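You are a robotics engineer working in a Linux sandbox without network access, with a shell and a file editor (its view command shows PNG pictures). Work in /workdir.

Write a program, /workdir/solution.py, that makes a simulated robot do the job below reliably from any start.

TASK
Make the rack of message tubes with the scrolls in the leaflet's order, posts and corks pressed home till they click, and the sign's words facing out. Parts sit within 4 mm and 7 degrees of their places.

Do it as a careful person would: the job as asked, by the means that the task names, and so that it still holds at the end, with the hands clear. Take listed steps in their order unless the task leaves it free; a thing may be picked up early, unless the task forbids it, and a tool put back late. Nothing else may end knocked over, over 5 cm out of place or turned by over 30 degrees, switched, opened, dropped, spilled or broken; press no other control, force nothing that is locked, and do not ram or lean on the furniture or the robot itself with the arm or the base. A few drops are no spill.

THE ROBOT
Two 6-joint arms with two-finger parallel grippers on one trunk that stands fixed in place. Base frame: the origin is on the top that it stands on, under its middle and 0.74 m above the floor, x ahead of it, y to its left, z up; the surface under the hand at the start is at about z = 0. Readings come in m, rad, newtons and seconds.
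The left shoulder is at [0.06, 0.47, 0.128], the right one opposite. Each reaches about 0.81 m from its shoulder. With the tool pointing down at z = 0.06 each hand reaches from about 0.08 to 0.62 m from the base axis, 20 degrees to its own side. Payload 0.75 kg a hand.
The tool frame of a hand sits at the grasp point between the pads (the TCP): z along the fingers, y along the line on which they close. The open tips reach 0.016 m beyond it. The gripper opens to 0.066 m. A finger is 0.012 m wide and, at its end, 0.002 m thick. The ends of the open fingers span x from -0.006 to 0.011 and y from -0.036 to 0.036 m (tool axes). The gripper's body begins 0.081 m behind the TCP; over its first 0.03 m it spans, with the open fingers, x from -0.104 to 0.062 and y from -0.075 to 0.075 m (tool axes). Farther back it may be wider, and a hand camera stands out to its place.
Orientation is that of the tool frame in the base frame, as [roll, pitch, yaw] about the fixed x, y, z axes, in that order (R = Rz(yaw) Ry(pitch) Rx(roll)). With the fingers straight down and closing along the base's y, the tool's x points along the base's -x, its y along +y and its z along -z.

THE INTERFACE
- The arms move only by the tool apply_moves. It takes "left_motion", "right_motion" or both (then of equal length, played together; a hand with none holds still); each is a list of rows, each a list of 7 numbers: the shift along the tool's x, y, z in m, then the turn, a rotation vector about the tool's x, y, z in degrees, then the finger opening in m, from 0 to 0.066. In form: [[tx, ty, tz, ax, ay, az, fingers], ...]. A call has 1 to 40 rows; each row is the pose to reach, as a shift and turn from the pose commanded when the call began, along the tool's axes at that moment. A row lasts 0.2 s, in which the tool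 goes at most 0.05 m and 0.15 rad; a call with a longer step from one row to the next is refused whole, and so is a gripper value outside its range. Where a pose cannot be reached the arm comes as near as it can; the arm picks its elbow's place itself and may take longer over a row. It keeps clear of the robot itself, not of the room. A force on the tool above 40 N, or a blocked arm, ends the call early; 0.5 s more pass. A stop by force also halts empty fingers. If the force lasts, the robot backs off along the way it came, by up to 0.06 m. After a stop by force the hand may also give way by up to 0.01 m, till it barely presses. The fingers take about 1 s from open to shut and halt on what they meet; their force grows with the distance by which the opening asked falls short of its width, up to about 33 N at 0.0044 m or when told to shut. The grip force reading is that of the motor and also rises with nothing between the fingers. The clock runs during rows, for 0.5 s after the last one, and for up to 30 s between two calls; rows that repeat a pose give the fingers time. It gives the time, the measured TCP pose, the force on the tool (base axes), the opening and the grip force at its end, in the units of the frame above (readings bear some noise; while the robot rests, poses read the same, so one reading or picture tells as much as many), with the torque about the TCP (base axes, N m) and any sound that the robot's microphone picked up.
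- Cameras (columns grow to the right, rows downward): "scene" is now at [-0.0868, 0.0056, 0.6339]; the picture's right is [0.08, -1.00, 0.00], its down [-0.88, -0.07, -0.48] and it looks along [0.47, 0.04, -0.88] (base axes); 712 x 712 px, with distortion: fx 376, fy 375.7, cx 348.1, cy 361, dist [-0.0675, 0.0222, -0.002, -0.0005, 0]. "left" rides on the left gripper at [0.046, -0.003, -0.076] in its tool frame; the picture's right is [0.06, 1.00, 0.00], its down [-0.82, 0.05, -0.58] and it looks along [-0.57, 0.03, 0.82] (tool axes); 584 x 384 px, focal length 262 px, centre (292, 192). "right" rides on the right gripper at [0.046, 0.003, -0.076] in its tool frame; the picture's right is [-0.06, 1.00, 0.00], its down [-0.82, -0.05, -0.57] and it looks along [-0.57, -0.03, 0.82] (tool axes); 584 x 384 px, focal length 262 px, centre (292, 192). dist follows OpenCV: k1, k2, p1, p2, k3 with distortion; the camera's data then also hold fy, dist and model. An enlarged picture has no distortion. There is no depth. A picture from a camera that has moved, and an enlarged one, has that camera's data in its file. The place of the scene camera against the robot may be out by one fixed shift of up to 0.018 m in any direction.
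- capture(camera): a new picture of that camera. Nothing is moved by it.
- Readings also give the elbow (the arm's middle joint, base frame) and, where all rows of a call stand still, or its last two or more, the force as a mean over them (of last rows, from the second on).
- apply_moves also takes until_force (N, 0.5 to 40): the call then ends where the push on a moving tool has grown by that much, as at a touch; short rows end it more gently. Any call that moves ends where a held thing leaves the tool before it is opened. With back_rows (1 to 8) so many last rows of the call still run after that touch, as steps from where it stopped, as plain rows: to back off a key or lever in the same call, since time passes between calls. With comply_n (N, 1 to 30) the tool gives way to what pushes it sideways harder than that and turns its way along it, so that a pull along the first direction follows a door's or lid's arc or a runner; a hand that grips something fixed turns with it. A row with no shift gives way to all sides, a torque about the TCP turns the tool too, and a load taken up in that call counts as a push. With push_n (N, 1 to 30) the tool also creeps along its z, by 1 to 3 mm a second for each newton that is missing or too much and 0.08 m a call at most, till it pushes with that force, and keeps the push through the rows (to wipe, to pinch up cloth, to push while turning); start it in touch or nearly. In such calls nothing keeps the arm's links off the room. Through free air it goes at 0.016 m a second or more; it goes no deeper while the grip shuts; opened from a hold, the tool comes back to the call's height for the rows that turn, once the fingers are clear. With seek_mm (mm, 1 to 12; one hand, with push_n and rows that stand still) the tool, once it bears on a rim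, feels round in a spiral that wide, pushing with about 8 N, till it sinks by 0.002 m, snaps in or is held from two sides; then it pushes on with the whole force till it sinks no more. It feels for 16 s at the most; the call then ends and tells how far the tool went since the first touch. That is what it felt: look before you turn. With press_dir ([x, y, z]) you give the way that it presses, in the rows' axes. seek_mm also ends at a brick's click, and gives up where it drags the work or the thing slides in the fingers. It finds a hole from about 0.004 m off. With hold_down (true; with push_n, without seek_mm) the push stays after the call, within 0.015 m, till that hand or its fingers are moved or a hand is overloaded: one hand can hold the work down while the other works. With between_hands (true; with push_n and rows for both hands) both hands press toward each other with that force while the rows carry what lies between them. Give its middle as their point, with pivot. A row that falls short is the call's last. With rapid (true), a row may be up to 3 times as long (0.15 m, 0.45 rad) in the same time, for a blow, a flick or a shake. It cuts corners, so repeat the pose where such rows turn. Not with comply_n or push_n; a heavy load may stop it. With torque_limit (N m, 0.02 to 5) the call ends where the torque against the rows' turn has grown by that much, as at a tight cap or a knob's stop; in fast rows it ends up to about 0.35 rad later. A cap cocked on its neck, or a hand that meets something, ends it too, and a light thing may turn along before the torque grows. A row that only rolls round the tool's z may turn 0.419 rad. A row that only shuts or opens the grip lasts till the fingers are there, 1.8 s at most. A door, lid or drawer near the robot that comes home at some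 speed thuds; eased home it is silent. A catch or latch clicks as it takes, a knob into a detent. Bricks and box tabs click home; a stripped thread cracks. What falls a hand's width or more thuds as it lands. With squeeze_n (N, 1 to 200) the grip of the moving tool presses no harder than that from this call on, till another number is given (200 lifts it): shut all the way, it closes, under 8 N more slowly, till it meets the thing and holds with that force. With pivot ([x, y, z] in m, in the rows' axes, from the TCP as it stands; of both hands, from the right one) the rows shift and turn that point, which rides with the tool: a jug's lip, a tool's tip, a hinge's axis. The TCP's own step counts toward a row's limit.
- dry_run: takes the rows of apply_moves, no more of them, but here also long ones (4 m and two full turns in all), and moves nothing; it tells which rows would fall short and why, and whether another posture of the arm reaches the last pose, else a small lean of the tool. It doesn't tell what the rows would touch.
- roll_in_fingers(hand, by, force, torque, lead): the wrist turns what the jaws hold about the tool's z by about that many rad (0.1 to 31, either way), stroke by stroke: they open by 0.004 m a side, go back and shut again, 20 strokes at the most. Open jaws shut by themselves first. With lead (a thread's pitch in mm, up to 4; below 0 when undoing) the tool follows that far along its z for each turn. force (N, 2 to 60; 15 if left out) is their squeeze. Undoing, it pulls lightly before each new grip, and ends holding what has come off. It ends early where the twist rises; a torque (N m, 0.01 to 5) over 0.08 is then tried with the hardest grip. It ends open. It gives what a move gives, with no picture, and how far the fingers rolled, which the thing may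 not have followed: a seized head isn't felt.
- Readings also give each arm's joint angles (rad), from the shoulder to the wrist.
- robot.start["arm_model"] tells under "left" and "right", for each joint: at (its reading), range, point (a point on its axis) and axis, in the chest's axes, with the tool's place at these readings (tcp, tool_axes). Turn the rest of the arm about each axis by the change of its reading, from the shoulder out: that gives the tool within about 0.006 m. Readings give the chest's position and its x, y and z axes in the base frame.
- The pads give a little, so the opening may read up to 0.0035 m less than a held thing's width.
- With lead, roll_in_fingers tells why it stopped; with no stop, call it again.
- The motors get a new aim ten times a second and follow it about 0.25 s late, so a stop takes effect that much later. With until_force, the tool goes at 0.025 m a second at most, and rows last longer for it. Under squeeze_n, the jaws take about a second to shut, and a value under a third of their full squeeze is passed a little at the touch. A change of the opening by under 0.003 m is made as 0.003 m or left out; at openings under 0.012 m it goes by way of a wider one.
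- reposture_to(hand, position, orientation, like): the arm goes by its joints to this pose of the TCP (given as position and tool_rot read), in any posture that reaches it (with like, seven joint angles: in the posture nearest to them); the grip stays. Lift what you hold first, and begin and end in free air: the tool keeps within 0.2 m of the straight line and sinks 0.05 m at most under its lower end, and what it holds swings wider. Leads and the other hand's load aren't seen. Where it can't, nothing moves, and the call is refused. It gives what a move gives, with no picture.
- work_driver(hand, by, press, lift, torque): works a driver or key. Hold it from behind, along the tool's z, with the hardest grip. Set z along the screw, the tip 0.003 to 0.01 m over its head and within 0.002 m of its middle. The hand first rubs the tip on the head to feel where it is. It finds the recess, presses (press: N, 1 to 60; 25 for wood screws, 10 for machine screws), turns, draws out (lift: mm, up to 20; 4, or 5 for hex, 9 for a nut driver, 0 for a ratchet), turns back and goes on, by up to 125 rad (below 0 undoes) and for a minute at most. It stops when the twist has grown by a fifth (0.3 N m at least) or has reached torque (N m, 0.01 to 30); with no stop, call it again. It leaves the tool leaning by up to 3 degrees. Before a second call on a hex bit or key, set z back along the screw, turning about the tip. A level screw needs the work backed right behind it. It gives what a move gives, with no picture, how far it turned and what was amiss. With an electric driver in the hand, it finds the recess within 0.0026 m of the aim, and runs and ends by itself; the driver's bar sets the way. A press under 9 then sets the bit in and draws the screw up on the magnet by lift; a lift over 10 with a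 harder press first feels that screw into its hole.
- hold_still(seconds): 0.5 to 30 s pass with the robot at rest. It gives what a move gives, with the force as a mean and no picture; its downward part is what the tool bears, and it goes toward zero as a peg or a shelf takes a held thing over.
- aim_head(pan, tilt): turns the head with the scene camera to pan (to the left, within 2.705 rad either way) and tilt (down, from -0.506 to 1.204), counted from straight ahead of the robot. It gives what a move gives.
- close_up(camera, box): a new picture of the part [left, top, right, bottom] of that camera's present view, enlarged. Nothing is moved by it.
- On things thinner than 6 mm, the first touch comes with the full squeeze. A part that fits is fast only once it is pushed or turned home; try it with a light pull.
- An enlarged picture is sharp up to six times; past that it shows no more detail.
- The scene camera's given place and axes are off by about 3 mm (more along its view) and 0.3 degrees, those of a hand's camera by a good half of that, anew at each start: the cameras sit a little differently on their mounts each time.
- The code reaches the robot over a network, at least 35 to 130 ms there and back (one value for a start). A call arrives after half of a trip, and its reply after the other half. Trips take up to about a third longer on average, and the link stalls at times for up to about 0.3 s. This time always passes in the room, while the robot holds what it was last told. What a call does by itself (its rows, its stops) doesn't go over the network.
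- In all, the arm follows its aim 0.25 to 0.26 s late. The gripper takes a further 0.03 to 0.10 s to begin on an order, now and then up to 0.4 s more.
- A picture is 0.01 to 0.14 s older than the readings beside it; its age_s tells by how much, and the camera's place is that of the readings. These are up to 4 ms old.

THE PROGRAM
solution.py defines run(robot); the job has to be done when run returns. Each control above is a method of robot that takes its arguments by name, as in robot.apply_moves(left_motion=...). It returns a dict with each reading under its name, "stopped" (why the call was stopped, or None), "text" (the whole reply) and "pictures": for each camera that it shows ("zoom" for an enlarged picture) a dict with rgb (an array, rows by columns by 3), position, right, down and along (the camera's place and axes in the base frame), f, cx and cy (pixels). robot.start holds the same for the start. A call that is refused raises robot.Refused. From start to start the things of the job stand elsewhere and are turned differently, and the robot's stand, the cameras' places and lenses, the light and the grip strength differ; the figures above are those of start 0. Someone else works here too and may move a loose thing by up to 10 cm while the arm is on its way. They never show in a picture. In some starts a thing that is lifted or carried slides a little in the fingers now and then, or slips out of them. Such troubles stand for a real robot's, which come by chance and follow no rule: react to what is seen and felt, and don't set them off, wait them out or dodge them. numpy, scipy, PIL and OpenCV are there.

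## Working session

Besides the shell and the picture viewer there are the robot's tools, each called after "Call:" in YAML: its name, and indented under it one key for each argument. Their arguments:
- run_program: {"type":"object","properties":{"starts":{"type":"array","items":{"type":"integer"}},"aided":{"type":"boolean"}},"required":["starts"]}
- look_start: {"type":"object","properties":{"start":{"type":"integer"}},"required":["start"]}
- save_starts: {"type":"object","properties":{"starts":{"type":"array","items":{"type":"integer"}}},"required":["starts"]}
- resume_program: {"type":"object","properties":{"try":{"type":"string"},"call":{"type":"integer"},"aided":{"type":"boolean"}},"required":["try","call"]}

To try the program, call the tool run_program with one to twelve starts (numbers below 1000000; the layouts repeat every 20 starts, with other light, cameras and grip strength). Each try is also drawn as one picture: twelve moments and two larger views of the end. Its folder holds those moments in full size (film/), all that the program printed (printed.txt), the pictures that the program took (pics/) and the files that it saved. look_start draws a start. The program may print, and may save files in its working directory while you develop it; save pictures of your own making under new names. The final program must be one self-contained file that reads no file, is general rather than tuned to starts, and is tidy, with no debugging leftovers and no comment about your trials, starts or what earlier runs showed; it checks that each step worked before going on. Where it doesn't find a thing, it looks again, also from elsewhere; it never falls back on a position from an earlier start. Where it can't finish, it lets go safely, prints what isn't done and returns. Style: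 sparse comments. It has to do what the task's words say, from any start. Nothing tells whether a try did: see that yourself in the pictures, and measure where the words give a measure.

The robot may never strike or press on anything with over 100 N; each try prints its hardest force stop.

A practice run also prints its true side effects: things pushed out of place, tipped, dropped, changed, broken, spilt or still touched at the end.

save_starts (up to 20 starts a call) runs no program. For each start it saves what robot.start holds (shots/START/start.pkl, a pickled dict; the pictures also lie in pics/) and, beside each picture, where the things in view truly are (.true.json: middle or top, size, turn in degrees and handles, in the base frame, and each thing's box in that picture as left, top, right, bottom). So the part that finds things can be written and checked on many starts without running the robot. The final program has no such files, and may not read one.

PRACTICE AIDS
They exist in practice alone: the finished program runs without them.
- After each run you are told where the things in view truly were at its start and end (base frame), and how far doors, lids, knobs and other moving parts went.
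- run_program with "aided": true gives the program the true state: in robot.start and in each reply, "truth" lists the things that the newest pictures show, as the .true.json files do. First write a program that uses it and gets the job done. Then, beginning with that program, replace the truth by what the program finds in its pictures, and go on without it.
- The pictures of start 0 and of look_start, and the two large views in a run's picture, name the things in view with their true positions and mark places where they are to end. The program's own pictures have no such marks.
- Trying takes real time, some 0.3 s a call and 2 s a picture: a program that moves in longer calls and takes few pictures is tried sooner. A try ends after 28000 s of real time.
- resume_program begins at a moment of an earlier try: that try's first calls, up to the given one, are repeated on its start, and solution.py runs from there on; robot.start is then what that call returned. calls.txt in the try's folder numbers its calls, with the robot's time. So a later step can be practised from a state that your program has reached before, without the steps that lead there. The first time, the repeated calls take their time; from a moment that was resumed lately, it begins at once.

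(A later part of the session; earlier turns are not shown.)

```bash
cd /workdir; cat src/i_job.py
```

```text
# ---------------------------------------------------------------- the steps

SCROLL_DEPTH, SIGN_HALF, SIGN_LEAN, SIGN_SKEW = 0.042, SOLIDS['sign'][0][0][1], 9 * DEG, 5 * DEG
# How much it matters that the hand is upright.
CARE = {'post': 5, 'plate': 3, 'tube': 2, 'scroll': 1, 'cork': 5, 'sign': 3}
# A part that is off by more than this is gripped anew.
AMISS = {'post': 0.007, 'plate': 0.004, 'tube': 0.004, 'scroll': 0.004, 'cork': 0.007, 'sign': 0.003}


def leaning(pose, angle, height=0.0):
    """The pose tipped toward the robot, about its point at that height."""
    return pose @ frame(UP * height, turn(1, -angle)) @ frame(-UP * height)


def cornered(place, side, depth=0.0, slide=0.004, skew=SIGN_SKEW):
    """The leaning sign, skewed so that the corner on one side is lowest: at that depth, and that far from the slot's end."""
    corner = frame([0, side * SIGN_HALF, 0])
    skewed = frame([0, -side * slide, 0], turn(0, -side * skew))
    return leaning(lifted(place, SLOT_DEPTH - depth), SIGN_LEAN) @ corner @ skewed @ inv(corner)


def approach(site, kind, y):
    """The last pose in which such a part is held."""
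    if kind == 'scroll':
        return lifted(site.place('tube', y), 0.085 - SCROLL_DEPTH)
    if kind == 'sign':
        return cornered(site.place('sign'), -1)
    return site.place(kind, y)


def see_rack(site, views):
    base = site.base
    base.pose = levelled(base.pose, MAT_TOP)
    if (refit(base, views, site.things, weights([0.003, 0.003, 0.0004], [0.002, 0.002, 0.015]), 0.005) < 0.45
            and refit(base, views, site.things, weights([0.01, 0.01, 0.0004], [0.002, 0.002, 0.06]), 0.016) < 0.37):
        raise Setback('the base is not where it was')


def see_tube(site, views, y):
    """The pose of the mouth of the tube in that pocket; tubes lean a little."""
    tube = site.mounted('tube', y)
    tube.pose = site.place('tube', y)
    pivot = tube.pose @ frame([0, 0, 0.027])
    refit(tube, views, site.things, prior_about(tube, pivot, [0.0008, 0.0008, 0.0006], [0.025, 0.025, 0.01]), 0.004)
    return tube.pose @ frame([0, 0, tube.length])


def offer(site, arm, pose, gap):
    """Holds the part over its place, and measures both it and the rack."""
    views = bring(site, arm, pose, gap, CARE[arm.held.kind], [site.base])
    see_rack(site, views)
    return views


def spiral(spread, looks, pecks):
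    """For each look, the shifts at which to feel for an opening."""
    k = np.arange(looks * pecks)
    return (spread * np.sqrt(k) * [np.cos(2.4 * k), np.sin(2.4 * k)]).T.reshape(looks, pecks, 2)


def enter(arm, mouth, depth, shifts, run_up=True):
    """Pecks about the pose at which the held thing meets its opening, till it goes in by that depth."""
    foot = arm.held.seat
    mouth = alike(arm.held.kind, mouth, arm.held.pose)
    bias = np.zeros(6)
    # Pecks that stop short of the opening show where the joints come to rest.
    for gain in (0.7, 0.4) if run_up else ():
        arm.peck(lifted(nudged(mouth, -bias), 0.004) @ inv(foot), run_up)
        bias += gain * offset(arm.held.pose, mouth) * [1, 1, 0, 0, 0, 1]
    for k, shift in enumerate(np.pad(shifts, ((0, 0), (0, 4)))):
        arm.peck(lifted(nudged(mouth, shift - bias), -0.003) @ inv(foot), run_up)
        short = arm.sink(lifted(mouth, -depth) @ inv(foot), foot[:3, 3], 3.0)
        if short < 0.0015:
            return True
        if short > depth + 0.005:
            break
        bias += 0.25 * (offset(arm.held.pose, mouth) - shift) * [1, 1, 0, 0, 0, 1]
    return False


def press(arm, about, track, forces, floor=0.0):
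    """Pushes down ever harder, till the part clicks or the point that pushes has slipped under the floor."""
    for force in forces:
        if arm.robot.clicked or (arm.pose @ np.r_[about, 1])[2] < floor:
            break
        try:
            arm.bear(force, about, track)
        except Setback:
            if arm.lost:
                raise


def tamp(site, thing, y):
    """Presses on the part's top with shut fingers."""
    pokes = pokes_for(thing.kind)
    cost, tools = site.space(thing).rate(site.arms, thing, thing.pose, pokes, 8)
    if not np.isfinite(cost).any():
        raise Setback('no room to press the %s' % thing.kind)
    a, h = np.unravel_index(cost.argmin(), cost.shape)
    arm, tool, tip = site.arms[a], tools[a, h], carry(pokes[h], thing.length * UP[None])[0]
    arm.opening = OPENING[thing.kind]
    come_over(site, arm, tool)
    arm.line(lifted(tool, 0.02))
    before = thing.at(z=thing.length)
    see_thing(site, arm, thing)
    tool = frame(thing.at(z=thing.length) - before) @ tool
    arm.grip(0.001)
    arm.peck(lifted(tool, 0.001))
    arm.sink(lifted(tool, -0.010), tip, 2.0)
    if abs(arm.error(tool, tip)[2]) < 0.008:
        press(arm, tip, arm.pose, (8, 13, 16, 19, 22, 26), site.place(thing.kind, y)[2, 3] + thing.length - 0.005)
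    arm.relax()
    rise(site, arm)
    arm.grip(OPENING[thing.kind])


def snap_in(site, arm, mouth, shifts, forces):
    """Sets a post or cork on its opening and presses on it; false where it didn't find the opening."""
    site.robot.heard = ''
    try:
        if enter(arm, mouth, 0.006, shifts):
            foot, entered = arm.held.seat[:3, 3], arm.pose
            press(arm, foot, holding(arm, mouth), forces)
            # The wrist yields sideways under the push; left so, it would drag the base along.
            arm.line(lifted(entered, -arm.error(entered, foot)[2]))
        elif not site.robot.clicked:
            return False
    except Setback:
        if not site.robot.clicked:
            raise
    let_go(site, arm, site.base, mouth @ frame([0, 0, -0.007]))
    return True


def mount_post(site, arm, y):
    for shifts in spiral(0.0004, 7, 2):
        offer(site, arm, site.place('post', y), 0.028)
        if snap_in(site, arm, lifted(site.place('post', y), 0.010), shifts, (4, 9, 14, 17)):
            return
    raise Setback("the post didn't go over its stud")


def mount_plate(site, arm, y):
    for shifts in spiral(0.0003, 5, 5):
        offer(site, arm, site.place('plate'), 0.022)
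        if enter(arm, lifted(site.place('plate'), 0.010), 0.009, shifts):
            return let_go(site, arm, site.base, site.place('plate'))
    raise Setback("the plate didn't go over the pins")


def mount_tube(site, arm, y):
    through = SEAT_HEIGHT['plate'] + 0.006 - TUBE_SEAT
    for shifts in spiral(0.0005, 5, 2):
        offer(site, arm, site.place('tube', y), through + 0.016)
        if enter(arm, lifted(site.place('tube', y), through), 0.006, shifts):
            arm.line(holding(arm, lifted(site.place('tube', y), POCKET_DEPTH + 0.008)), 0.008)
            return seat_tube(site, arm, y)
    raise Setback("the tube didn't go through the plate")


def seat_tube(site, arm, y):
    """Finds the pocket for a tube that is through the plate. It is not drawn back, as it might take the plate along."""
    for shifts in spiral(0.0008, 4, 2):
        if enter(arm, lifted(site.place('tube', y), POCKET_DEPTH), POCKET_DEPTH - 0.001, shifts, run_up=False):
            break
        arm.relax()
        see_rack(site, see_hold(site, arm, site.base))
    arm.sink(lifted(arm.pose, -0.006), np.zeros(3), 2.0)
    let_go(site, arm, site.base, site.place('tube', y))


def mount_scroll(site, arm, y):
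    for shifts in spiral(0.0007, 5, 2):
        mouth = see_tube(site, offer(site, arm, approach(site, 'scroll', y), SCROLL_DEPTH + 0.025), y)
        if enter(arm, mouth, 0.006, shifts):
            deep = holding(arm, mouth @ frame([0, 0, -SCROLL_DEPTH]))
            arm.line(deep, 0.008)
            if abs(arm.error(deep, np.zeros(3))[2]) < 0.006:
                return let_go(site, arm, site.base, site.place('scroll', y))
    raise Setback("the scroll didn't go into its tube")


def mount_cork(site, arm, y):
    for shifts in spiral(0.0004, 5, 3):
        mouth = see_tube(site, offer(site, arm, site.place('cork', y), 0.035), y)
        if snap_in(site, arm, mouth, shifts, (4, 7)):
            return
    raise Setback("the cork didn't go into its tube")


def mount_sign(site, arm, y):
    """The hand fits beside the plate only if it leans, so the sign goes in aslant, and by one corner first."""
    sign = arm.held

    def cost(side):
        return site.space(sign).rate([arm], sign, cornered(site.place('sign'), side), sign.seat[None], CARE['sign'])[0].item()

    # A miss turns the sign in the fingers, so each peck needs a new look.
    for shifts in spiral(0.0003, 12, 1):
        offer(site, arm, cornered(site.place('sign'), min(-1, 1, key=cost)), 0.018)
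        side = min(-1, 1, key=cost)
        if enter(arm, cornered(site.place('sign'), side), SLOT_DEPTH, shifts) and seat_sign(site, arm, side):
            return
    raise Setback("the sign didn't go into its slot")


def seat_sign(site, arm, side):
    """Slides the corner up to the slot's end and pushes down, which turns the sign level in an eased grip."""
    sign, place = arm.held, site.place('sign')
    place = place @ frame([(inv(place) @ sign.pose)[0, 3] - (inv(place) @ cornered(place, side, 0, 0))[0, 3], 0, 0])
    slide = 0.001
    for _ in range(4):
        arm.line(holding(arm, cornered(place, side, 0.0045, slide)), 0.002)
        gap = side * (inv(place) @ (cornered(place, side, 0.0045, 0) - sign.pose))[1, 3]
        if gap < 0.0002:
            break
        slide -= gap + 0.0003
    arm.grip(0, squeeze_n=10)
    level = cornered(place, side, SLOT_DEPTH + SIGN_HALF * SIGN_SKEW + 0.0005, 0)
    if arm.sink(holding(arm, level), sign.seat[:3, 3], 8.0) > 0.0018:
        arm.grip(0, squeeze_n=SQUEEZE['sign'])
        return False
    arm.relax()
    arm.grip(OPENING['sign'])
    slack = arm.opening / 2 - sign.radius
    arm.line(holding(arm, leaning(place @ frame([slack - 0.0005, 0, 0.0025]), 22 * DEG, 0.023)), 0.002)
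    let_go(site, arm, site.base, site.place('sign'))
    return True


MOUNT = {'post': mount_post, 'plate': mount_plate, 'tube': mount_tube, 'scroll': mount_scroll, 'cork': mount_cork,
         'sign': mount_sign}
RESEAT = {'tube': seat_tube, 'sign': mount_sign}


def inspect(site, part, y):
    """Whether the part is to be seen at its place, and by how much it stands proud or askew there."""
    views = site.watch(part, site.base)
    see_rack(site, views)
    part.pose = place = site.place(part.kind, y)

    def colour(kind, *axes):
        return views[-1].sample(likeness(views[-1], kind), views[-1].project(carry(place, lattice(*axes))))

    if part.kind == 'sign':
        face = colour('sign', [-0.0025], [-0.036, 0.036], np.arange(-0.01, 0.045, 0.0005)).reshape(2, -1).sum(1) * 0.0005
        part.pose = leaning(place @ frame([0.002, 0, min(np.ptp(face), SLOT_DEPTH) / 2]), SIGN_LEAN)
        return face.min() > 0.012, max(2 * np.ptp(face), *abs(face - (part.length - SLOT_DEPTH + 0.001)))
    play = 0.003 if part.kind == 'scroll' else 0.001
    prior = prior_about(part, place, [play, play, 0.005], [0.05, 0.05, 0.01])
    there = refit(part, views, site.things, prior, 0.008) > enough(part, 0.44)
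    if part.kind == 'cork' and views[-1].sees(part.at(z=part.length)):
        there = colour('wood', *[[-0.005, 0, 0.005]] * 2, [part.length + 0.002]).mean() > 0.25
    return there, part.at()[2] - place[2, 3]


def install(site, kind, y, hue=None):
    """Mounts a part, and works on it till it is seen to be seated or heard to click."""
    for round_ in range(4):
        if not site.mounted(kind, y):
            MOUNT[kind](site, fetch(site, kind, hue, approach(site, kind, y), CARE[kind]), y)
        part, snaps = site.mounted(kind, y), kind in ('post', 'cork')
        if snaps and site.robot.clicked:
            break
        there, proud = inspect(site, part, y)
        if not there or proud > AMISS[kind]:
            withdraw(site)
            there, proud = inspect(site, part, y)
        if not there:
            site.forget(part)
            raise Setback('the %s has left its place' % kind)
        if proud > AMISS[kind]:
            part.rest_on(site.base if kind == 'sign' else None, part.pose)
            _, found, arm, hold, _ = plan(site, [part], approach(site, kind, y))
            if found and kind in RESEAT:
                pick(site, arm, part, hold)
                RESEAT[kind](site, arm, y)
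        elif not snaps:
            break
        elif round_ < 3:
            tamp(site, part, y)
        elif abs(proud) < 0.0015:
            print('no click was heard, but the %s looks seated' % kind)
            break
    else:
        raise Setback("the %s isn't seated" % kind)
    part.pose = site.place(kind, y)
    if kind in ('post', 'plate'):
        site.base.riders.append(part)


def clear_behind(site):
    """Brings forward the parts that the finished rack would put out of reach."""
    if site.attempt > 3:
        return
    for arm in site.arms:
        if arm.held:
            move(site, [arm.held], None) or set_aside(site, arm)
    for thing in site.loose('tube') + site.loose('cork'):
        others = site.loose('tube') + site.loose('cork')
        if site.space(*others, ahead=True).rate(site.arms, thing, thing.pose, holds_for(thing.kind))[0].min() > 3:
            move(site, [thing], None)


def withdraw(site):
    """Takes the hands out of the work, with what they still hold."""
    for arm in site.arms:
        if not arm.parked:
            arm.relax(6)
            if arm.lost:
                site.forget(arm.held)
                arm.held = None
            if not arm.held and arm.opening < arm.width:
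                arm.grip(min(WIDE_OPEN, arm.width + 0.008))
            rise(site, arm)
            site.park(arm)
            arm.reset()


def persist(site, action, *arguments):
    """Tries the action till it works, looking at everything anew after each setback."""
    site.mishaps = []
    for site.attempt in range(6):
        try:
            if site.attempt:
                withdraw(site)
                site.survey()
            return action(site, *arguments)
        except (Setback, ValueError) as why:
            print('setback:', why)
            site.mishaps += [arm.pose for arm in site.arms if not arm.parked]
    raise Trouble('too many setbacks')


def steps(site):
    yield Site.survey,
    yield from ((install, 'post', y) for y in STUDS)
    yield clear_behind,
    yield install, 'plate', 0.0
    yield from ((install, 'tube', y) for y in POCKETS[::-1])
    yield from ((install, 'scroll', y, hue) for y, hue in zip(POCKETS, site.hues))
    yield from ((install, 'cork', y) for y in POCKETS)
    yield install, 'sign', 0.0


def retire(site):
    """Leaves the hands empty and clear of the work."""
    for _ in range(3):
        try:
            withdraw(site)
            for arm in site.arms:
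                if arm.held:
                    set_aside(site, arm)
                    site.park(arm)
            return
        except Setback as why:
            print('setback:', why)


def run(robot):
    site, to_mount = Site(robot), dict(PARTS)
    try:
        site.orient()
        for action, *arguments in steps(site):
            persist(site, action, *arguments)
            if action is install:
                to_mount[arguments[0]] -= 1
    except (Trouble, Setback) as why:
        print('not done: %s; still to mount: %s' % (why, ', '.join('%d x %s' % (n, k) for k, n in to_mount.items() if n)))
    retire(site)
```

```bash
cd /workdir; cat src/a_geometry.py src/b_things.py src/c_view.py
```

```text
"""Builds the rack of message tubes that the leaflet shows.

All poses are in the frame of the cutting mat (origin on the table under its middle). The mat's
printed grid tells where each camera truly is, and the hand cameras so calibrate the arms.
"""
import copy
import itertools

import cv2
import numpy as np
from numpy.linalg import inv, norm
from scipy.optimize import linear_sum_assignment
from scipy.spatial.transform import Rotation

UP = np.array([0.0, 0.0, 1.0])
DEG = np.pi / 180


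class Setback(Exception):
    """Something didn't go as planned; a new look and a new try may mend it."""


class NoRoom(Setback):
    """The hand can't get at a thing in the planned way."""


class Trouble(Exception):
    """The job can't go on."""


# ---------------------------------------------------------------- geometry

def unit(v):
    return v / (norm(v, axis=-1, keepdims=True) + 1e-12)


def turn(axis, angle):
    angle = np.asarray(angle, float)
    i, j = (axis + 1) % 3, (axis + 2) % 3
    R = np.zeros(angle.shape + (3, 3))
    R[..., axis, axis] = 1
    R[..., i, i] = R[..., j, j] = np.cos(angle)
    R[..., j, i], R[..., i, j] = np.sin(angle), -np.sin(angle)
    return R


def rot(vector):
    return Rotation.from_rotvec(np.array(vector, float)).as_matrix()


def frame(p=(0, 0, 0), R=np.eye(3)):
    p = np.asarray(p, float)
    T = np.zeros(np.broadcast_shapes(p.shape[:-1], R.shape[:-2]) + (4, 4))
    T[..., :3, :3], T[..., :3, 3], T[..., 3, 3] = R, p, 1
    return T


def nudged(T, x):
    return frame(T[..., :3, 3] + x[..., :3], rot(x[..., 3:6]) @ T[..., :3, :3])


def offset(A, B):
    """The nudge that takes pose B to pose A."""
    R = A[..., :3, :3] @ np.swapaxes(B[..., :3, :3], -1, -2)
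    return np.concatenate([A[..., :3, 3] - B[..., :3, 3], Rotation.from_matrix(R).as_rotvec()], -1)


def lifted(T, dz):
    return frame(np.multiply.outer(dz, UP)) @ T


def levelled(T, z):
    return frame([*T[:2, 3], z], turn(2, np.arctan2(T[1, 0], T[0, 0])))


def carry(T, points):
    return points @ np.swapaxes(T[..., :3, :3], -1, -2) + T[..., None, :3, 3]


def lattice(*axes):
    return np.stack(np.meshgrid(*axes, indexing='ij'), -1).reshape(-1, len(axes))


def segment(a, b, step):
    """Edges are rows of a point and a direction."""
    a, b = np.array(a, float), np.array(b, float)
    n = max(2, int(norm(b - a) / step))
    return np.c_[a + (b - a) * (np.arange(n)[:, None] + 0.5) / n, np.tile(unit(b - a), (n, 1))]


def rectangle(x, y, half_x, half_y, z, step):
    corners = [(x + i * half_x, y + j * half_y, z) for i, j in ((-1, 1), (-1, -1), (1, -1), (1, 1))]
    return np.vstack([segment(corners[k - 1], corners[k], step) for k in range(4)])


def circle(x, y, r, z, step):
    a = np.linspace(0, 2 * np.pi, max(8, int(2 * np.pi * r / step)), endpoint=False)
    return np.c_[x + r * np.cos(a), y + r * np.sin(a), z + 0 * a, -np.sin(a), np.cos(a), 0 * a]


def placed(T, edges):
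    return np.c_[carry(T, edges[:, :3]), edges[:, 3:] @ T[:3, :3].T]


def solve(residual, prior, scale, x=None, rounds=4):
    """Robust least squares with a prior about zero; gives the solution and the data's information."""
    x = np.zeros(len(prior)) if x is None else x
    for _ in range(rounds):
        r = residual(x)
        J = np.stack([(residual(x + e * 1e-5) - r) / 1e-5 for e in np.eye(len(x))], 1)
        w = 1 / (1 + (r / scale) ** 2) ** 2 / scale ** 2
        info = J.T @ (J * w[:, None])
        x = x - np.linalg.solve(info + prior, J.T @ (w * r) + prior @ x)
    return x, info


def weights(*sigmas):
    return np.diag(1 / np.hstack(sigmas) ** 2)


# ---------------------------------------------------------------- the things of the job

MAT_HALF, MAT_TOP = np.array([0.16, 0.40]), 0.010
GRID_PITCH, TABLE_END = 0.010, 0.605
ROW_X, POCKETS, STUDS = 0.008, np.arange(2, -3, -1) * 0.040, (0.110, -0.110)
SLOT_X = -0.026
BASE_HEIGHT, POCKET_DEPTH, SLOT_DEPTH = 0.016, 0.006, 0.006
POST_BODY, SOCKET_RADIUS = 0.040, 0.0042

# A solid is (radius or box half sizes, bottom, top); a hole is (x, y, radius) in the top face.
SOLIDS = {
    'post': [(0.009, 0, POST_BODY), (0.004, POST_BODY, 0.050)],
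    'tube': [(0.01275, 0, 0.085)],
    'cork': [(0.008, 0, 0.009), (0.0125, 0.009, 0.0205)],
    'scroll': [(0.0065, 0, 0.066)],
    'plate': [((0.022, 0.125), 0, 0.006)],
    'sign': [((0.0025, 0.040), 0, 0.030)],
    'base': [((0.036, 0.125), 0, BASE_HEIGHT)],
    'tube block': [((0.022, 0.125), 0, 0.016)],
    'scroll block': [((0.018, 0.115), 0, 0.022)],
    'leaflet': [((0.001, 0.2125), 0, 0.302)],
    'plate stand': [((0.015, 0.004), 0, 0.008)],
    'sign stand': [((0.012, 0.026), 0, 0.010)],
}
HOLES = {
    'plate': [(0, y, 0.0134) for y in POCKETS] + [(0, y, 0.005) for y in STUDS],
    'base': [(ROW_X, y, 0.0134) for y in POCKETS],
    'tube block': [(0, k * 0.050, 0.0135) for k in range(-2, 3)],
    'scroll block': [(0, k * 0.047, 0.0075) for k in range(-2, 3)],
}
TUBE_WALLS = [(0.01275, 0.002, 0.085), (0.010, 0.004, 0.085)]
ROUND = ('post', 'tube', 'cork', 'scroll')
UNLIKE_ENDS = ROUND[:3]
# The turns that leave a thing's outline nearly as it was.
FLIPS = {kind: frame([0, 0, z], turn(0, np.pi))
         for kind, z in (('post', POST_BODY), ('tube', 0.085), ('cork', 0.0205), ('scroll', 0.066))}


class Thing:
    """A thing with its origin at its bottom; it moves along with its bearer, a hand or another thing."""
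    surety, doubtful = 0.03, False

    def __init__(self, kind, pose, hue=None):
        self.kind, self.hue = kind, hue
        self.bearer, self.seat, self.riders = None, pose, []
        self.solids = SOLIDS[kind]
        self.length = self.solids[-1][2]
        self.radius = max(np.ravel(s[0])[0] for s in self.solids)

    @property
    def pose(self):
        return self.bearer.pose @ self.seat if self.bearer else self.seat

    @pose.setter
    def pose(self, T):
        self.seat = inv(self.bearer.pose) @ T if self.bearer else T

    def rest_on(self, bearer, pose):
        self.bearer = bearer
        self.pose = pose

    def at(self, x=0.0, y=0.0, z=0.0):
        return self.pose[:3] @ [x, y, z, 1]

    @property
    def middle(self):
        return self.at(z=self.length / 2)

    @property
    def standing(self):
        return self.pose[2, 2] > 0.9

    def hides(self, eye, points, grow=-0.0003):
        """Which of the points the thing hides from the eye."""
        back = inv(self.pose)
        P = carry(back, points)
        d = carry(back, eye[None]) - P
        d = np.where(abs(d) < 1e-9, 1e-9, d)
        hidden = np.zeros(len(P), bool)
        for size, bottom, top in self.solids:
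            spans = [((bottom - grow - P[:, 2]) / d[:, 2], (top + grow - P[:, 2]) / d[:, 2])]
            if self.kind in ROUND:
                a = (d[:, :2] ** 2).sum(1)
                b = (d[:, :2] * P[:, :2]).sum(1) / a
                s = np.sqrt(np.maximum(b * b - ((P[:, :2] ** 2).sum(1) - (size + grow) ** 2) / a, 0))
                spans.append((-b - s, -b + s))
            else:
                spans += [((-h - grow - P[:, k]) / d[:, k], (h + grow - P[:, k]) / d[:, k])
                          for k, h in enumerate(size)]
            spans = np.sort(spans, 1)
            hidden |= np.maximum(spans[:, 0].max(0), 0) < np.minimum(spans[:, 1].min(0), 1)
        return hidden

    def contour(self, eye, step=0.002):
        """The edges that show from the eye, in the thing's own frame."""
        e = carry(inv(self.pose), eye[None])[0]
        edges = [circle(*hole, self.length, step) for hole in HOLES.get(self.kind, [])]
        for size, bottom, top in TUBE_WALLS if self.kind == 'tube' else self.solids:
            if self.kind in ROUND:
                spread = np.arccos(min(1, size / (norm(e[:2]) + 1e-9)))
                sides = [size * np.array([np.cos(a), np.sin(a)])
                         for a in np.arctan2(e[1], e[0]) + np.array([-spread, spread])]
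                edges += [circle(0, 0, size, z, step) for z in (bottom, top)]
            else:
                sides = lattice([-1, 1], [-1, 1]) * size
                edges += [rectangle(0, 0, *size, z, 2 * step) for z in (bottom, top)]
            edges += [segment((*p, bottom), (*p, top), step) for p in sides]
        if self.kind == 'post':
            edges.append(circle(0, 0, SOCKET_RADIUS, 0, step / 2))
        if self.kind == 'base':
            edges.append(rectangle(SLOT_X, 0, 0.00275, 0.0405, self.length, 2 * step))
        edges = np.vstack(edges + [placed(t.seat, t.contour(eye, 2 * step)) for t in self.riders])
        if self.kind == 'tube':
            return edges
        return edges[~self.hides(eye, carry(self.pose, edges[:, :3]), -0.0001)]

    def corners(self):
        """Points whose hull is the thing, in its own frame."""
        rims = [circle(0, 0, size, z, 0.006) if self.kind in ROUND else rectangle(0, 0, *size, z, 0.008)
                for size, *ends in self.solids for z in ends]
        return np.vstack(rims)[:, :3]

    def footprints(self):
        """Rows of x, y, yaw, half length, half width, corner radius, top."""
        if self.kind in ROUND and abs(self.pose[2, 2]) > 0.9:
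            return [(*self.at(z=(bottom + top) / 2)[:2], 0, 0, 0, r, max(self.at(z=bottom)[2], self.at(z=top)[2]))
                    for r, bottom, top in self.solids]
        if self.kind == 'leaflet':
            yaw, half = np.arctan2(-self.pose[0, 1], self.pose[1, 1]), self.solids[0][0][1]
            return [(*(self.at(z=z)[:2] + [0.1, 0]), yaw, 0.1, half, 0, self.at(z=z + 0.03)[2])
                    for z in np.arange(0, self.length, 0.03)]
        P = carry(self.pose, self.corners())
        (x, y), (w, h), angle = cv2.minAreaRect(P[:, :2].astype('f4') * 1000)
        return [(x / 1000, y / 1000, angle * DEG, w / 2000, h / 2000, 0, P[:, 2].max())]


def lowest(thing, pose=None):
    return carry(thing.pose if pose is None else pose, thing.corners())[:, 2].min()


def hidden_by(things, eye, points, grow=-0.0003):
    hidden = np.zeros(len(points), bool)
    for thing in things:
        hidden |= thing.hides(eye, points, grow)
    return hidden


def distances(footprints, points):
    """Distance of each point from the nearest of the upright columns."""
    nearest = np.full(points.shape[:-1], 1.0)
    lo, hi = points.reshape(-1, 3).min(0), points.reshape(-1, 3).max(0)
    for x, y, yaw, half_x, half_y, r, top in footprints:
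        reach = np.hypot(half_x, half_y) + r + 0.04
        if top + 0.04 < lo[2] or (lo[:2] - reach > (x, y)).any() or (hi[:2] + reach < (x, y)).any():
            continue
        dx, dy = points[..., 0] - x, points[..., 1] - y
        c, s = np.cos(yaw), np.sin(yaw)
        u, v = abs(c * dx + s * dy) - half_x, abs(c * dy - s * dx) - half_y
        side = np.hypot(np.maximum(u, 0), np.maximum(v, 0)) + np.minimum(np.maximum(u, v), 0) - r
        above = points[..., 2] - top
        d = np.hypot(np.maximum(side, 0), np.maximum(above, 0)) + np.minimum(np.maximum(side, above), 0)
        nearest = np.minimum(nearest, d)
    return nearest


def floor_at(xy):
    return np.where((abs(xy[..., :2]) < MAT_HALF).all(-1), MAT_TOP, 0.0)


# ---------------------------------------------------------------- pictures

# The step in red, green and blue from the mat to what lies beside or on it.
OFF_MAT = np.array([-1, 0.5, 0.5])


def stated_pose(picture):
    u, _, v = np.linalg.svd(np.c_[picture['right'], picture['down'], picture['along']])
    return frame(picture['position'], u @ v)


def stitch(pictures, f):
    """Joins enlarged pictures of one camera into one."""
    centres = np.array([[p['cx'], p['cy']] for p in pictures])
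    sizes = np.array([p['rgb'].shape[1::-1] for p in pictures])
    scales = np.array([[f / p['f']] for p in pictures])
    lo, hi = (-centres * scales).min(0), ((sizes - centres) * scales).max(0)
    total = 0
    for p, centre, size, k in zip(pictures, centres, sizes, scales[:, 0]):
        ramps = [np.minimum(np.arange(n), np.arange(n)[::-1]) for n in size[::-1]]
        w = np.minimum.outer(*ramps).astype('f4')[..., None]
        M = np.c_[np.eye(2) * k, -lo - 0.5 - k * (centre - 0.5)]
        total = total + cv2.warpAffine(np.dstack([p['rgb'] * w, w]), M, tuple((hi - lo).astype(int)))
    rgb = (total[..., :3] / (total[..., 3:] + 1e-3) + 0.5).astype('u1')
    return dict(pictures[0], f=f, cx=-lo[0], cy=-lo[1], rgb=rgb)


def summit(score, weight):
    """Sub-sample offset from the middle, and height, of the best peak of each row."""
    inner = score[:, 1:-1]
    peaks = (inner >= score[:, :-2]) & (inner >= score[:, 2:])
    i = np.argmax(inner * peaks * weight[1:-1], 1) + 1
    a, b, c = (score[np.arange(len(score)), i + k] for k in (-1, 0, 1))
    shift = np.clip(0.5 * (a - c) / np.minimum(a - 2 * b + c, -1e-9), -0.5, 0.5)
    return i + shift - score.shape[1] // 2, b * (b >= a) * (b >= c)


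class View:
    def __init__(self, picture, pose):
        self.pose, self.f, self.rgb = pose, picture['f'], picture['rgb']
        self.centre = np.array([picture['cx'], picture['cy']]) - 0.5
        self.size = np.array(self.rgb.shape[1::-1])
        self.image = cv2.GaussianBlur(self.rgb.astype('f4'), (0, 0), 0.7)
        log = np.log(self.image + 8)
        self.grey = log.mean(2)
        self.warmth = log[..., 0] - log[..., 2]
        self.green = log[..., 1] - (log[..., 0] + log[..., 2]) / 2
        self.teal = np.clip((log[..., 1:].mean(2) - log[..., 0] - 0.15) / 0.2, 0, 1)
        self.free = cv2.erode((self.rgb.max(2) > 0).astype('f4'), np.ones((3, 3)))
        self.tones = self.likeness = None

    @property
    def eye(self):
        return self.pose[:3, 3]

    def project(self, points, pose=None):
        pose = self.pose if pose is None else pose
        d = (points - pose[:3, 3]) @ pose[:3, :3]
        return d[..., :2] / np.maximum(d[..., 2:], 1e-3) * self.f + self.centre

    def rays(self, uv):
        return np.concatenate([(uv - self.centre) / self.f, np.ones(uv.shape[:-1] + (1,))], -1) @ self.pose[:3, :3].T

    def on_level(self, uv, z):
        d = self.rays(uv)
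        return self.eye + d * ((z - self.eye[2]) / np.minimum(d[..., 2:], -1e-3))

    def sample(self, image, uv):
        flat = np.clip(uv.reshape(-1, 2), -10, 1e4).astype('f4')
        padded = np.pad(flat, ((0, 1024 - len(flat) % 1024), (0, 0))).reshape(-1, 1024, 2)
        out = cv2.remap(image, padded, None, cv2.INTER_LINEAR, borderMode=cv2.BORDER_CONSTANT)
        return out.reshape((-1,) + image.shape[2:])[:len(flat)].reshape(uv.shape[:-1] + image.shape[2:])

    def blot(self, mask, points):
        """Clears the outline of the points in the mask."""
        points = points[(points - self.eye) @ self.pose[:3, 2] > 0.01]
        if len(points) > 2:
            cv2.fillConvexPoly(mask, cv2.convexHull(self.project(points).astype('i4')), 0)

    def unmasked(self):
        view = copy.copy(self)
        view.free = np.pad(np.ones_like(self.free)[1:-1, 1:-1], 1)
        return view

    def sees(self, points):
        return self.sample(self.free, self.project(points)) > 0.9

    def across(self, edges):
        """Each edge's pixel, its tangent and normal there, and the pixels to a millimetre along it."""
        uv = self.project(edges[:, :3])
        t = self.project(edges[:, :3] + edges[:, 3:] * 1e-3) - uv
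        return uv, unit(t), unit(t)[:, ::-1] * [1, -1], norm(t, axis=1)

    def profiles(self, edges, reach, colour=None):
        """The steps in colour along a line across each edge; also the lines' offsets, middles and normals."""
        uv, t, n, _ = self.across(edges)
        step = max(1, reach / 20)
        s = np.arange(-int(reach / step) - 2, int(reach / step) + 3) * step
        line = uv[:, None] + s[:, None] * n[:, None]
        p = sum(self.sample(self.image, line + k * t[:, None]) for k in (-1.5, 0, 1.5)) / 3
        d = (p[:, 2:] - p[:, :-2]) / (p.mean((1, 2), keepdims=True) + 10)
        if colour is None:
            grey = d.mean(2, keepdims=True)
            score = np.hypot(1.4 * grey[..., 0], 2.5 * norm(d - grey, axis=2))
        else:
            score = d @ colour
        free = self.sample(self.free, line) > 0.9
        return score * (free[:, 2:] & free[:, :-2]), s[1:-1], uv, n

    def find_edges(self, edges, reach, colour=None):
        """The strength, pixel and normal of the best step in colour near each edge."""
        score, s, uv, n = self.profiles(edges, reach, colour)
        shift, strength = summit(score, np.exp(-0.5 * (s / reach) ** 2))
        return strength, uv + n * (shift * (s[1] - s[0]))[:, None], n

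    def find_grid(self, reach):
        """Edges on the mat's lines, their pixels, and normals scaled to millimetres."""
        uv, t, n, along = self.across(GRID)
        wide = abs(((self.project(GRID[:, :3] + GRID[:, [4, 3, 5]] * 1e-3) - uv) * n).sum(1))
        clean = cv2.erode(self.teal * self.free, np.ones((5, 5)))
        keep = (self.sample(clean, uv) > 0.9) & (wide > 0.55) & (wide < 8)
        P, uv, t, n, along, wide = (a[keep] for a in (GRID, uv, t, n, along, wide))
        s = np.arange(-15, 16) * 0.4
        line = uv[:, None] + s[:, None] * (n * wide[:, None])[:, None]
        p = sum(self.sample(self.grey, line + k * (t * along[:, None])[:, None]) for k in np.linspace(-3, 3, 5)) / 5
        p = (p[:, 2:] + p[:, 1:-1] + p[:, :-2]) / 3
        ridge = p[:, 4:-4] - np.maximum(p[:, 8:], p[:, :-8]) / 2 - (p[:, 8:] + p[:, :-8]) / 4
        shift, height = summit(ridge, np.exp(-0.5 * (s[5:-5] / reach) ** 2))
        ok = height > 0.004
        return P[ok], (uv + n * (shift * 0.4 * wide)[:, None])[ok], (n / wide[:, None])[ok]

    def shows_mat(self, points, things):
        Q = self.eye + (points - self.eye) * (MAT_TOP - self.eye[2]) / (points[:, 2:] - self.eye[2])
        return (abs(Q[:, :2]) < MAT_HALF).all(1) & ~hidden_by(things, self.eye, Q, 0)

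    def mat_border(self, things):
        """The edges of the mat's visible part, all with the mat on the same hand."""
        edges = [rectangle(0, 0, *MAT_HALF, MAT_TOP, 0.006)]
        edges += [placed(t.pose, rectangle(0, 0, *t.solids[0][0], z, 0.004))
                  for t in things if t.kind not in ROUND for z in (0, t.length)]
        edges = np.vstack(edges)
        aside = unit(np.cross(edges[:, 3:], self.eye - edges[:, :3])) * 0.0005
        a, b = (self.shows_mat(edges[:, :3] + k * aside, things) for k in (1, -1))
        edges[a, 3:] *= -1
        return edges[a != b]

    def match_mat(self, covariance, things):
        """Moves the camera till the mat's colour lies where it should (cross-entropy search)."""
        uv = lattice(np.arange(4, self.size[0], 10), np.arange(4, self.size[1], 10))
        uv = uv[self.free[uv[:, 1], uv[:, 0]] > 0.5]
        label, rays = self.teal[uv[:, 1], uv[:, 0]] * 2 - 1, self.rays(uv)
        random = np.random.default_rng(0)
        mean, spread, prior = np.zeros(6), covariance, inv(covariance)

        def cells(xy):
            return xy[..., ::-1] / 0.004 + [300, 200]

        for _ in range(7):
            eye = self.eye + mean[:3]
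            expected = np.zeros((400, 600), 'f4')
            patches = [(lattice([-1, 1], [-1, 1]) * MAT_HALF, 2)]
            for P in (carry(t.pose, t.corners()) for t in things):
                patches.append(((eye + (P - eye) * (MAT_TOP - eye[2]) / np.minimum(P[:, 2:] - eye[2], -0.02))[:, :2], 0))
            for xy, value in patches:
                cv2.fillConvexPoly(expected, cv2.convexHull((cells(xy) * 8).astype('i4')), value, 8, 3)
            X = random.multivariate_normal(mean, spread, 300)
            X[0] = mean
            D, p = rays @ np.swapaxes(rot(X[:, 3:]), 1, 2), self.eye + X[:, :3]
            Q = p[:, None, :2] + D[..., :2] * ((MAT_TOP - p[:, 2:]) / np.minimum(D[..., 2], -1e-3))[..., None]
            agree = (self.sample(cv2.GaussianBlur(expected, (0, 0), 1), cells(Q)) * label).sum(1)
            best = X[np.argsort(0.5 * ((X @ prior) * X).sum(1) - agree / 4)[:25]]
            mean, spread = best.mean(0), 1.5 * np.cov(best.T) + 0.08 * spread
        self.pose = nudged(self.pose, mean)

    def miscount(self, things):
        """The shift by whole lines of the grid that lays the mat's border best on the picture."""
        edges = self.mat_border(things)
        shifts = lattice([0, -1, 1], [0, -1, 1], [0]) * GRID_PITCH
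        agree = np.array([self.find_edges(edges - np.r_[shift, 0, 0, 0], 2, OFF_MAT)[0] > 0.06 for shift in shifts])
        gain = (agree > agree[0]).sum(1) - 2 * (agree < agree[0]).sum(1)
        return shifts[gain.argmax() if gain.max() > 5 else 0]

    def locate(self, covariance, things, border_reaches=()):
        """Finds the camera's pose from the mat; gives the fit's information, or None if it is poor."""
        start, prior = self.pose, inv(covariance)
        x = np.zeros(6)

        def misfit(x):
            return ((self.project(P[:, :3], nudged(start, x)) - q) * n).sum(1)

        for reach in border_reaches:
            edges = self.mat_border(things)
            strength, q, n = self.find_edges(edges, reach, OFF_MAT)
            P, q, n = (a[strength > 0.06] for a in (edges, q, n))
            x, _ = solve(misfit, prior, reach / 2, x)
            self.pose = nudged(start, x)
        for reach in (2.5, 1.5, 1, 1):
            P, q, n = self.find_grid(reach)
            x, info = solve(misfit, prior, reach / 2, x)
            self.pose = nudged(start, x)
        # The lines of both directions have to agree.
        if len(P) > 80 and ((abs(misfit(x)) < 0.5) @ P[:, 3:5] > 0.62 * P[:, 3:5].sum(0) + 3).all():
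            shift = self.miscount(things)
            if border_reaches or not shift.any():
                self.pose = frame(shift) @ self.pose
                return info
        self.pose = start
        return None


def mat_grid():
    xs, ys = (np.arange(1 - n, n) * GRID_PITCH for n in np.round(MAT_HALF / GRID_PITCH))
    along_y = lattice(xs, ys[:-1] + GRID_PITCH / 2, [MAT_TOP], [0], [1], [0])
    along_x = lattice(xs[:-1] + GRID_PITCH / 2, ys, [MAT_TOP], [1], [0], [0])
    return np.vstack([along_y, along_x])


GRID = mat_grid()
```

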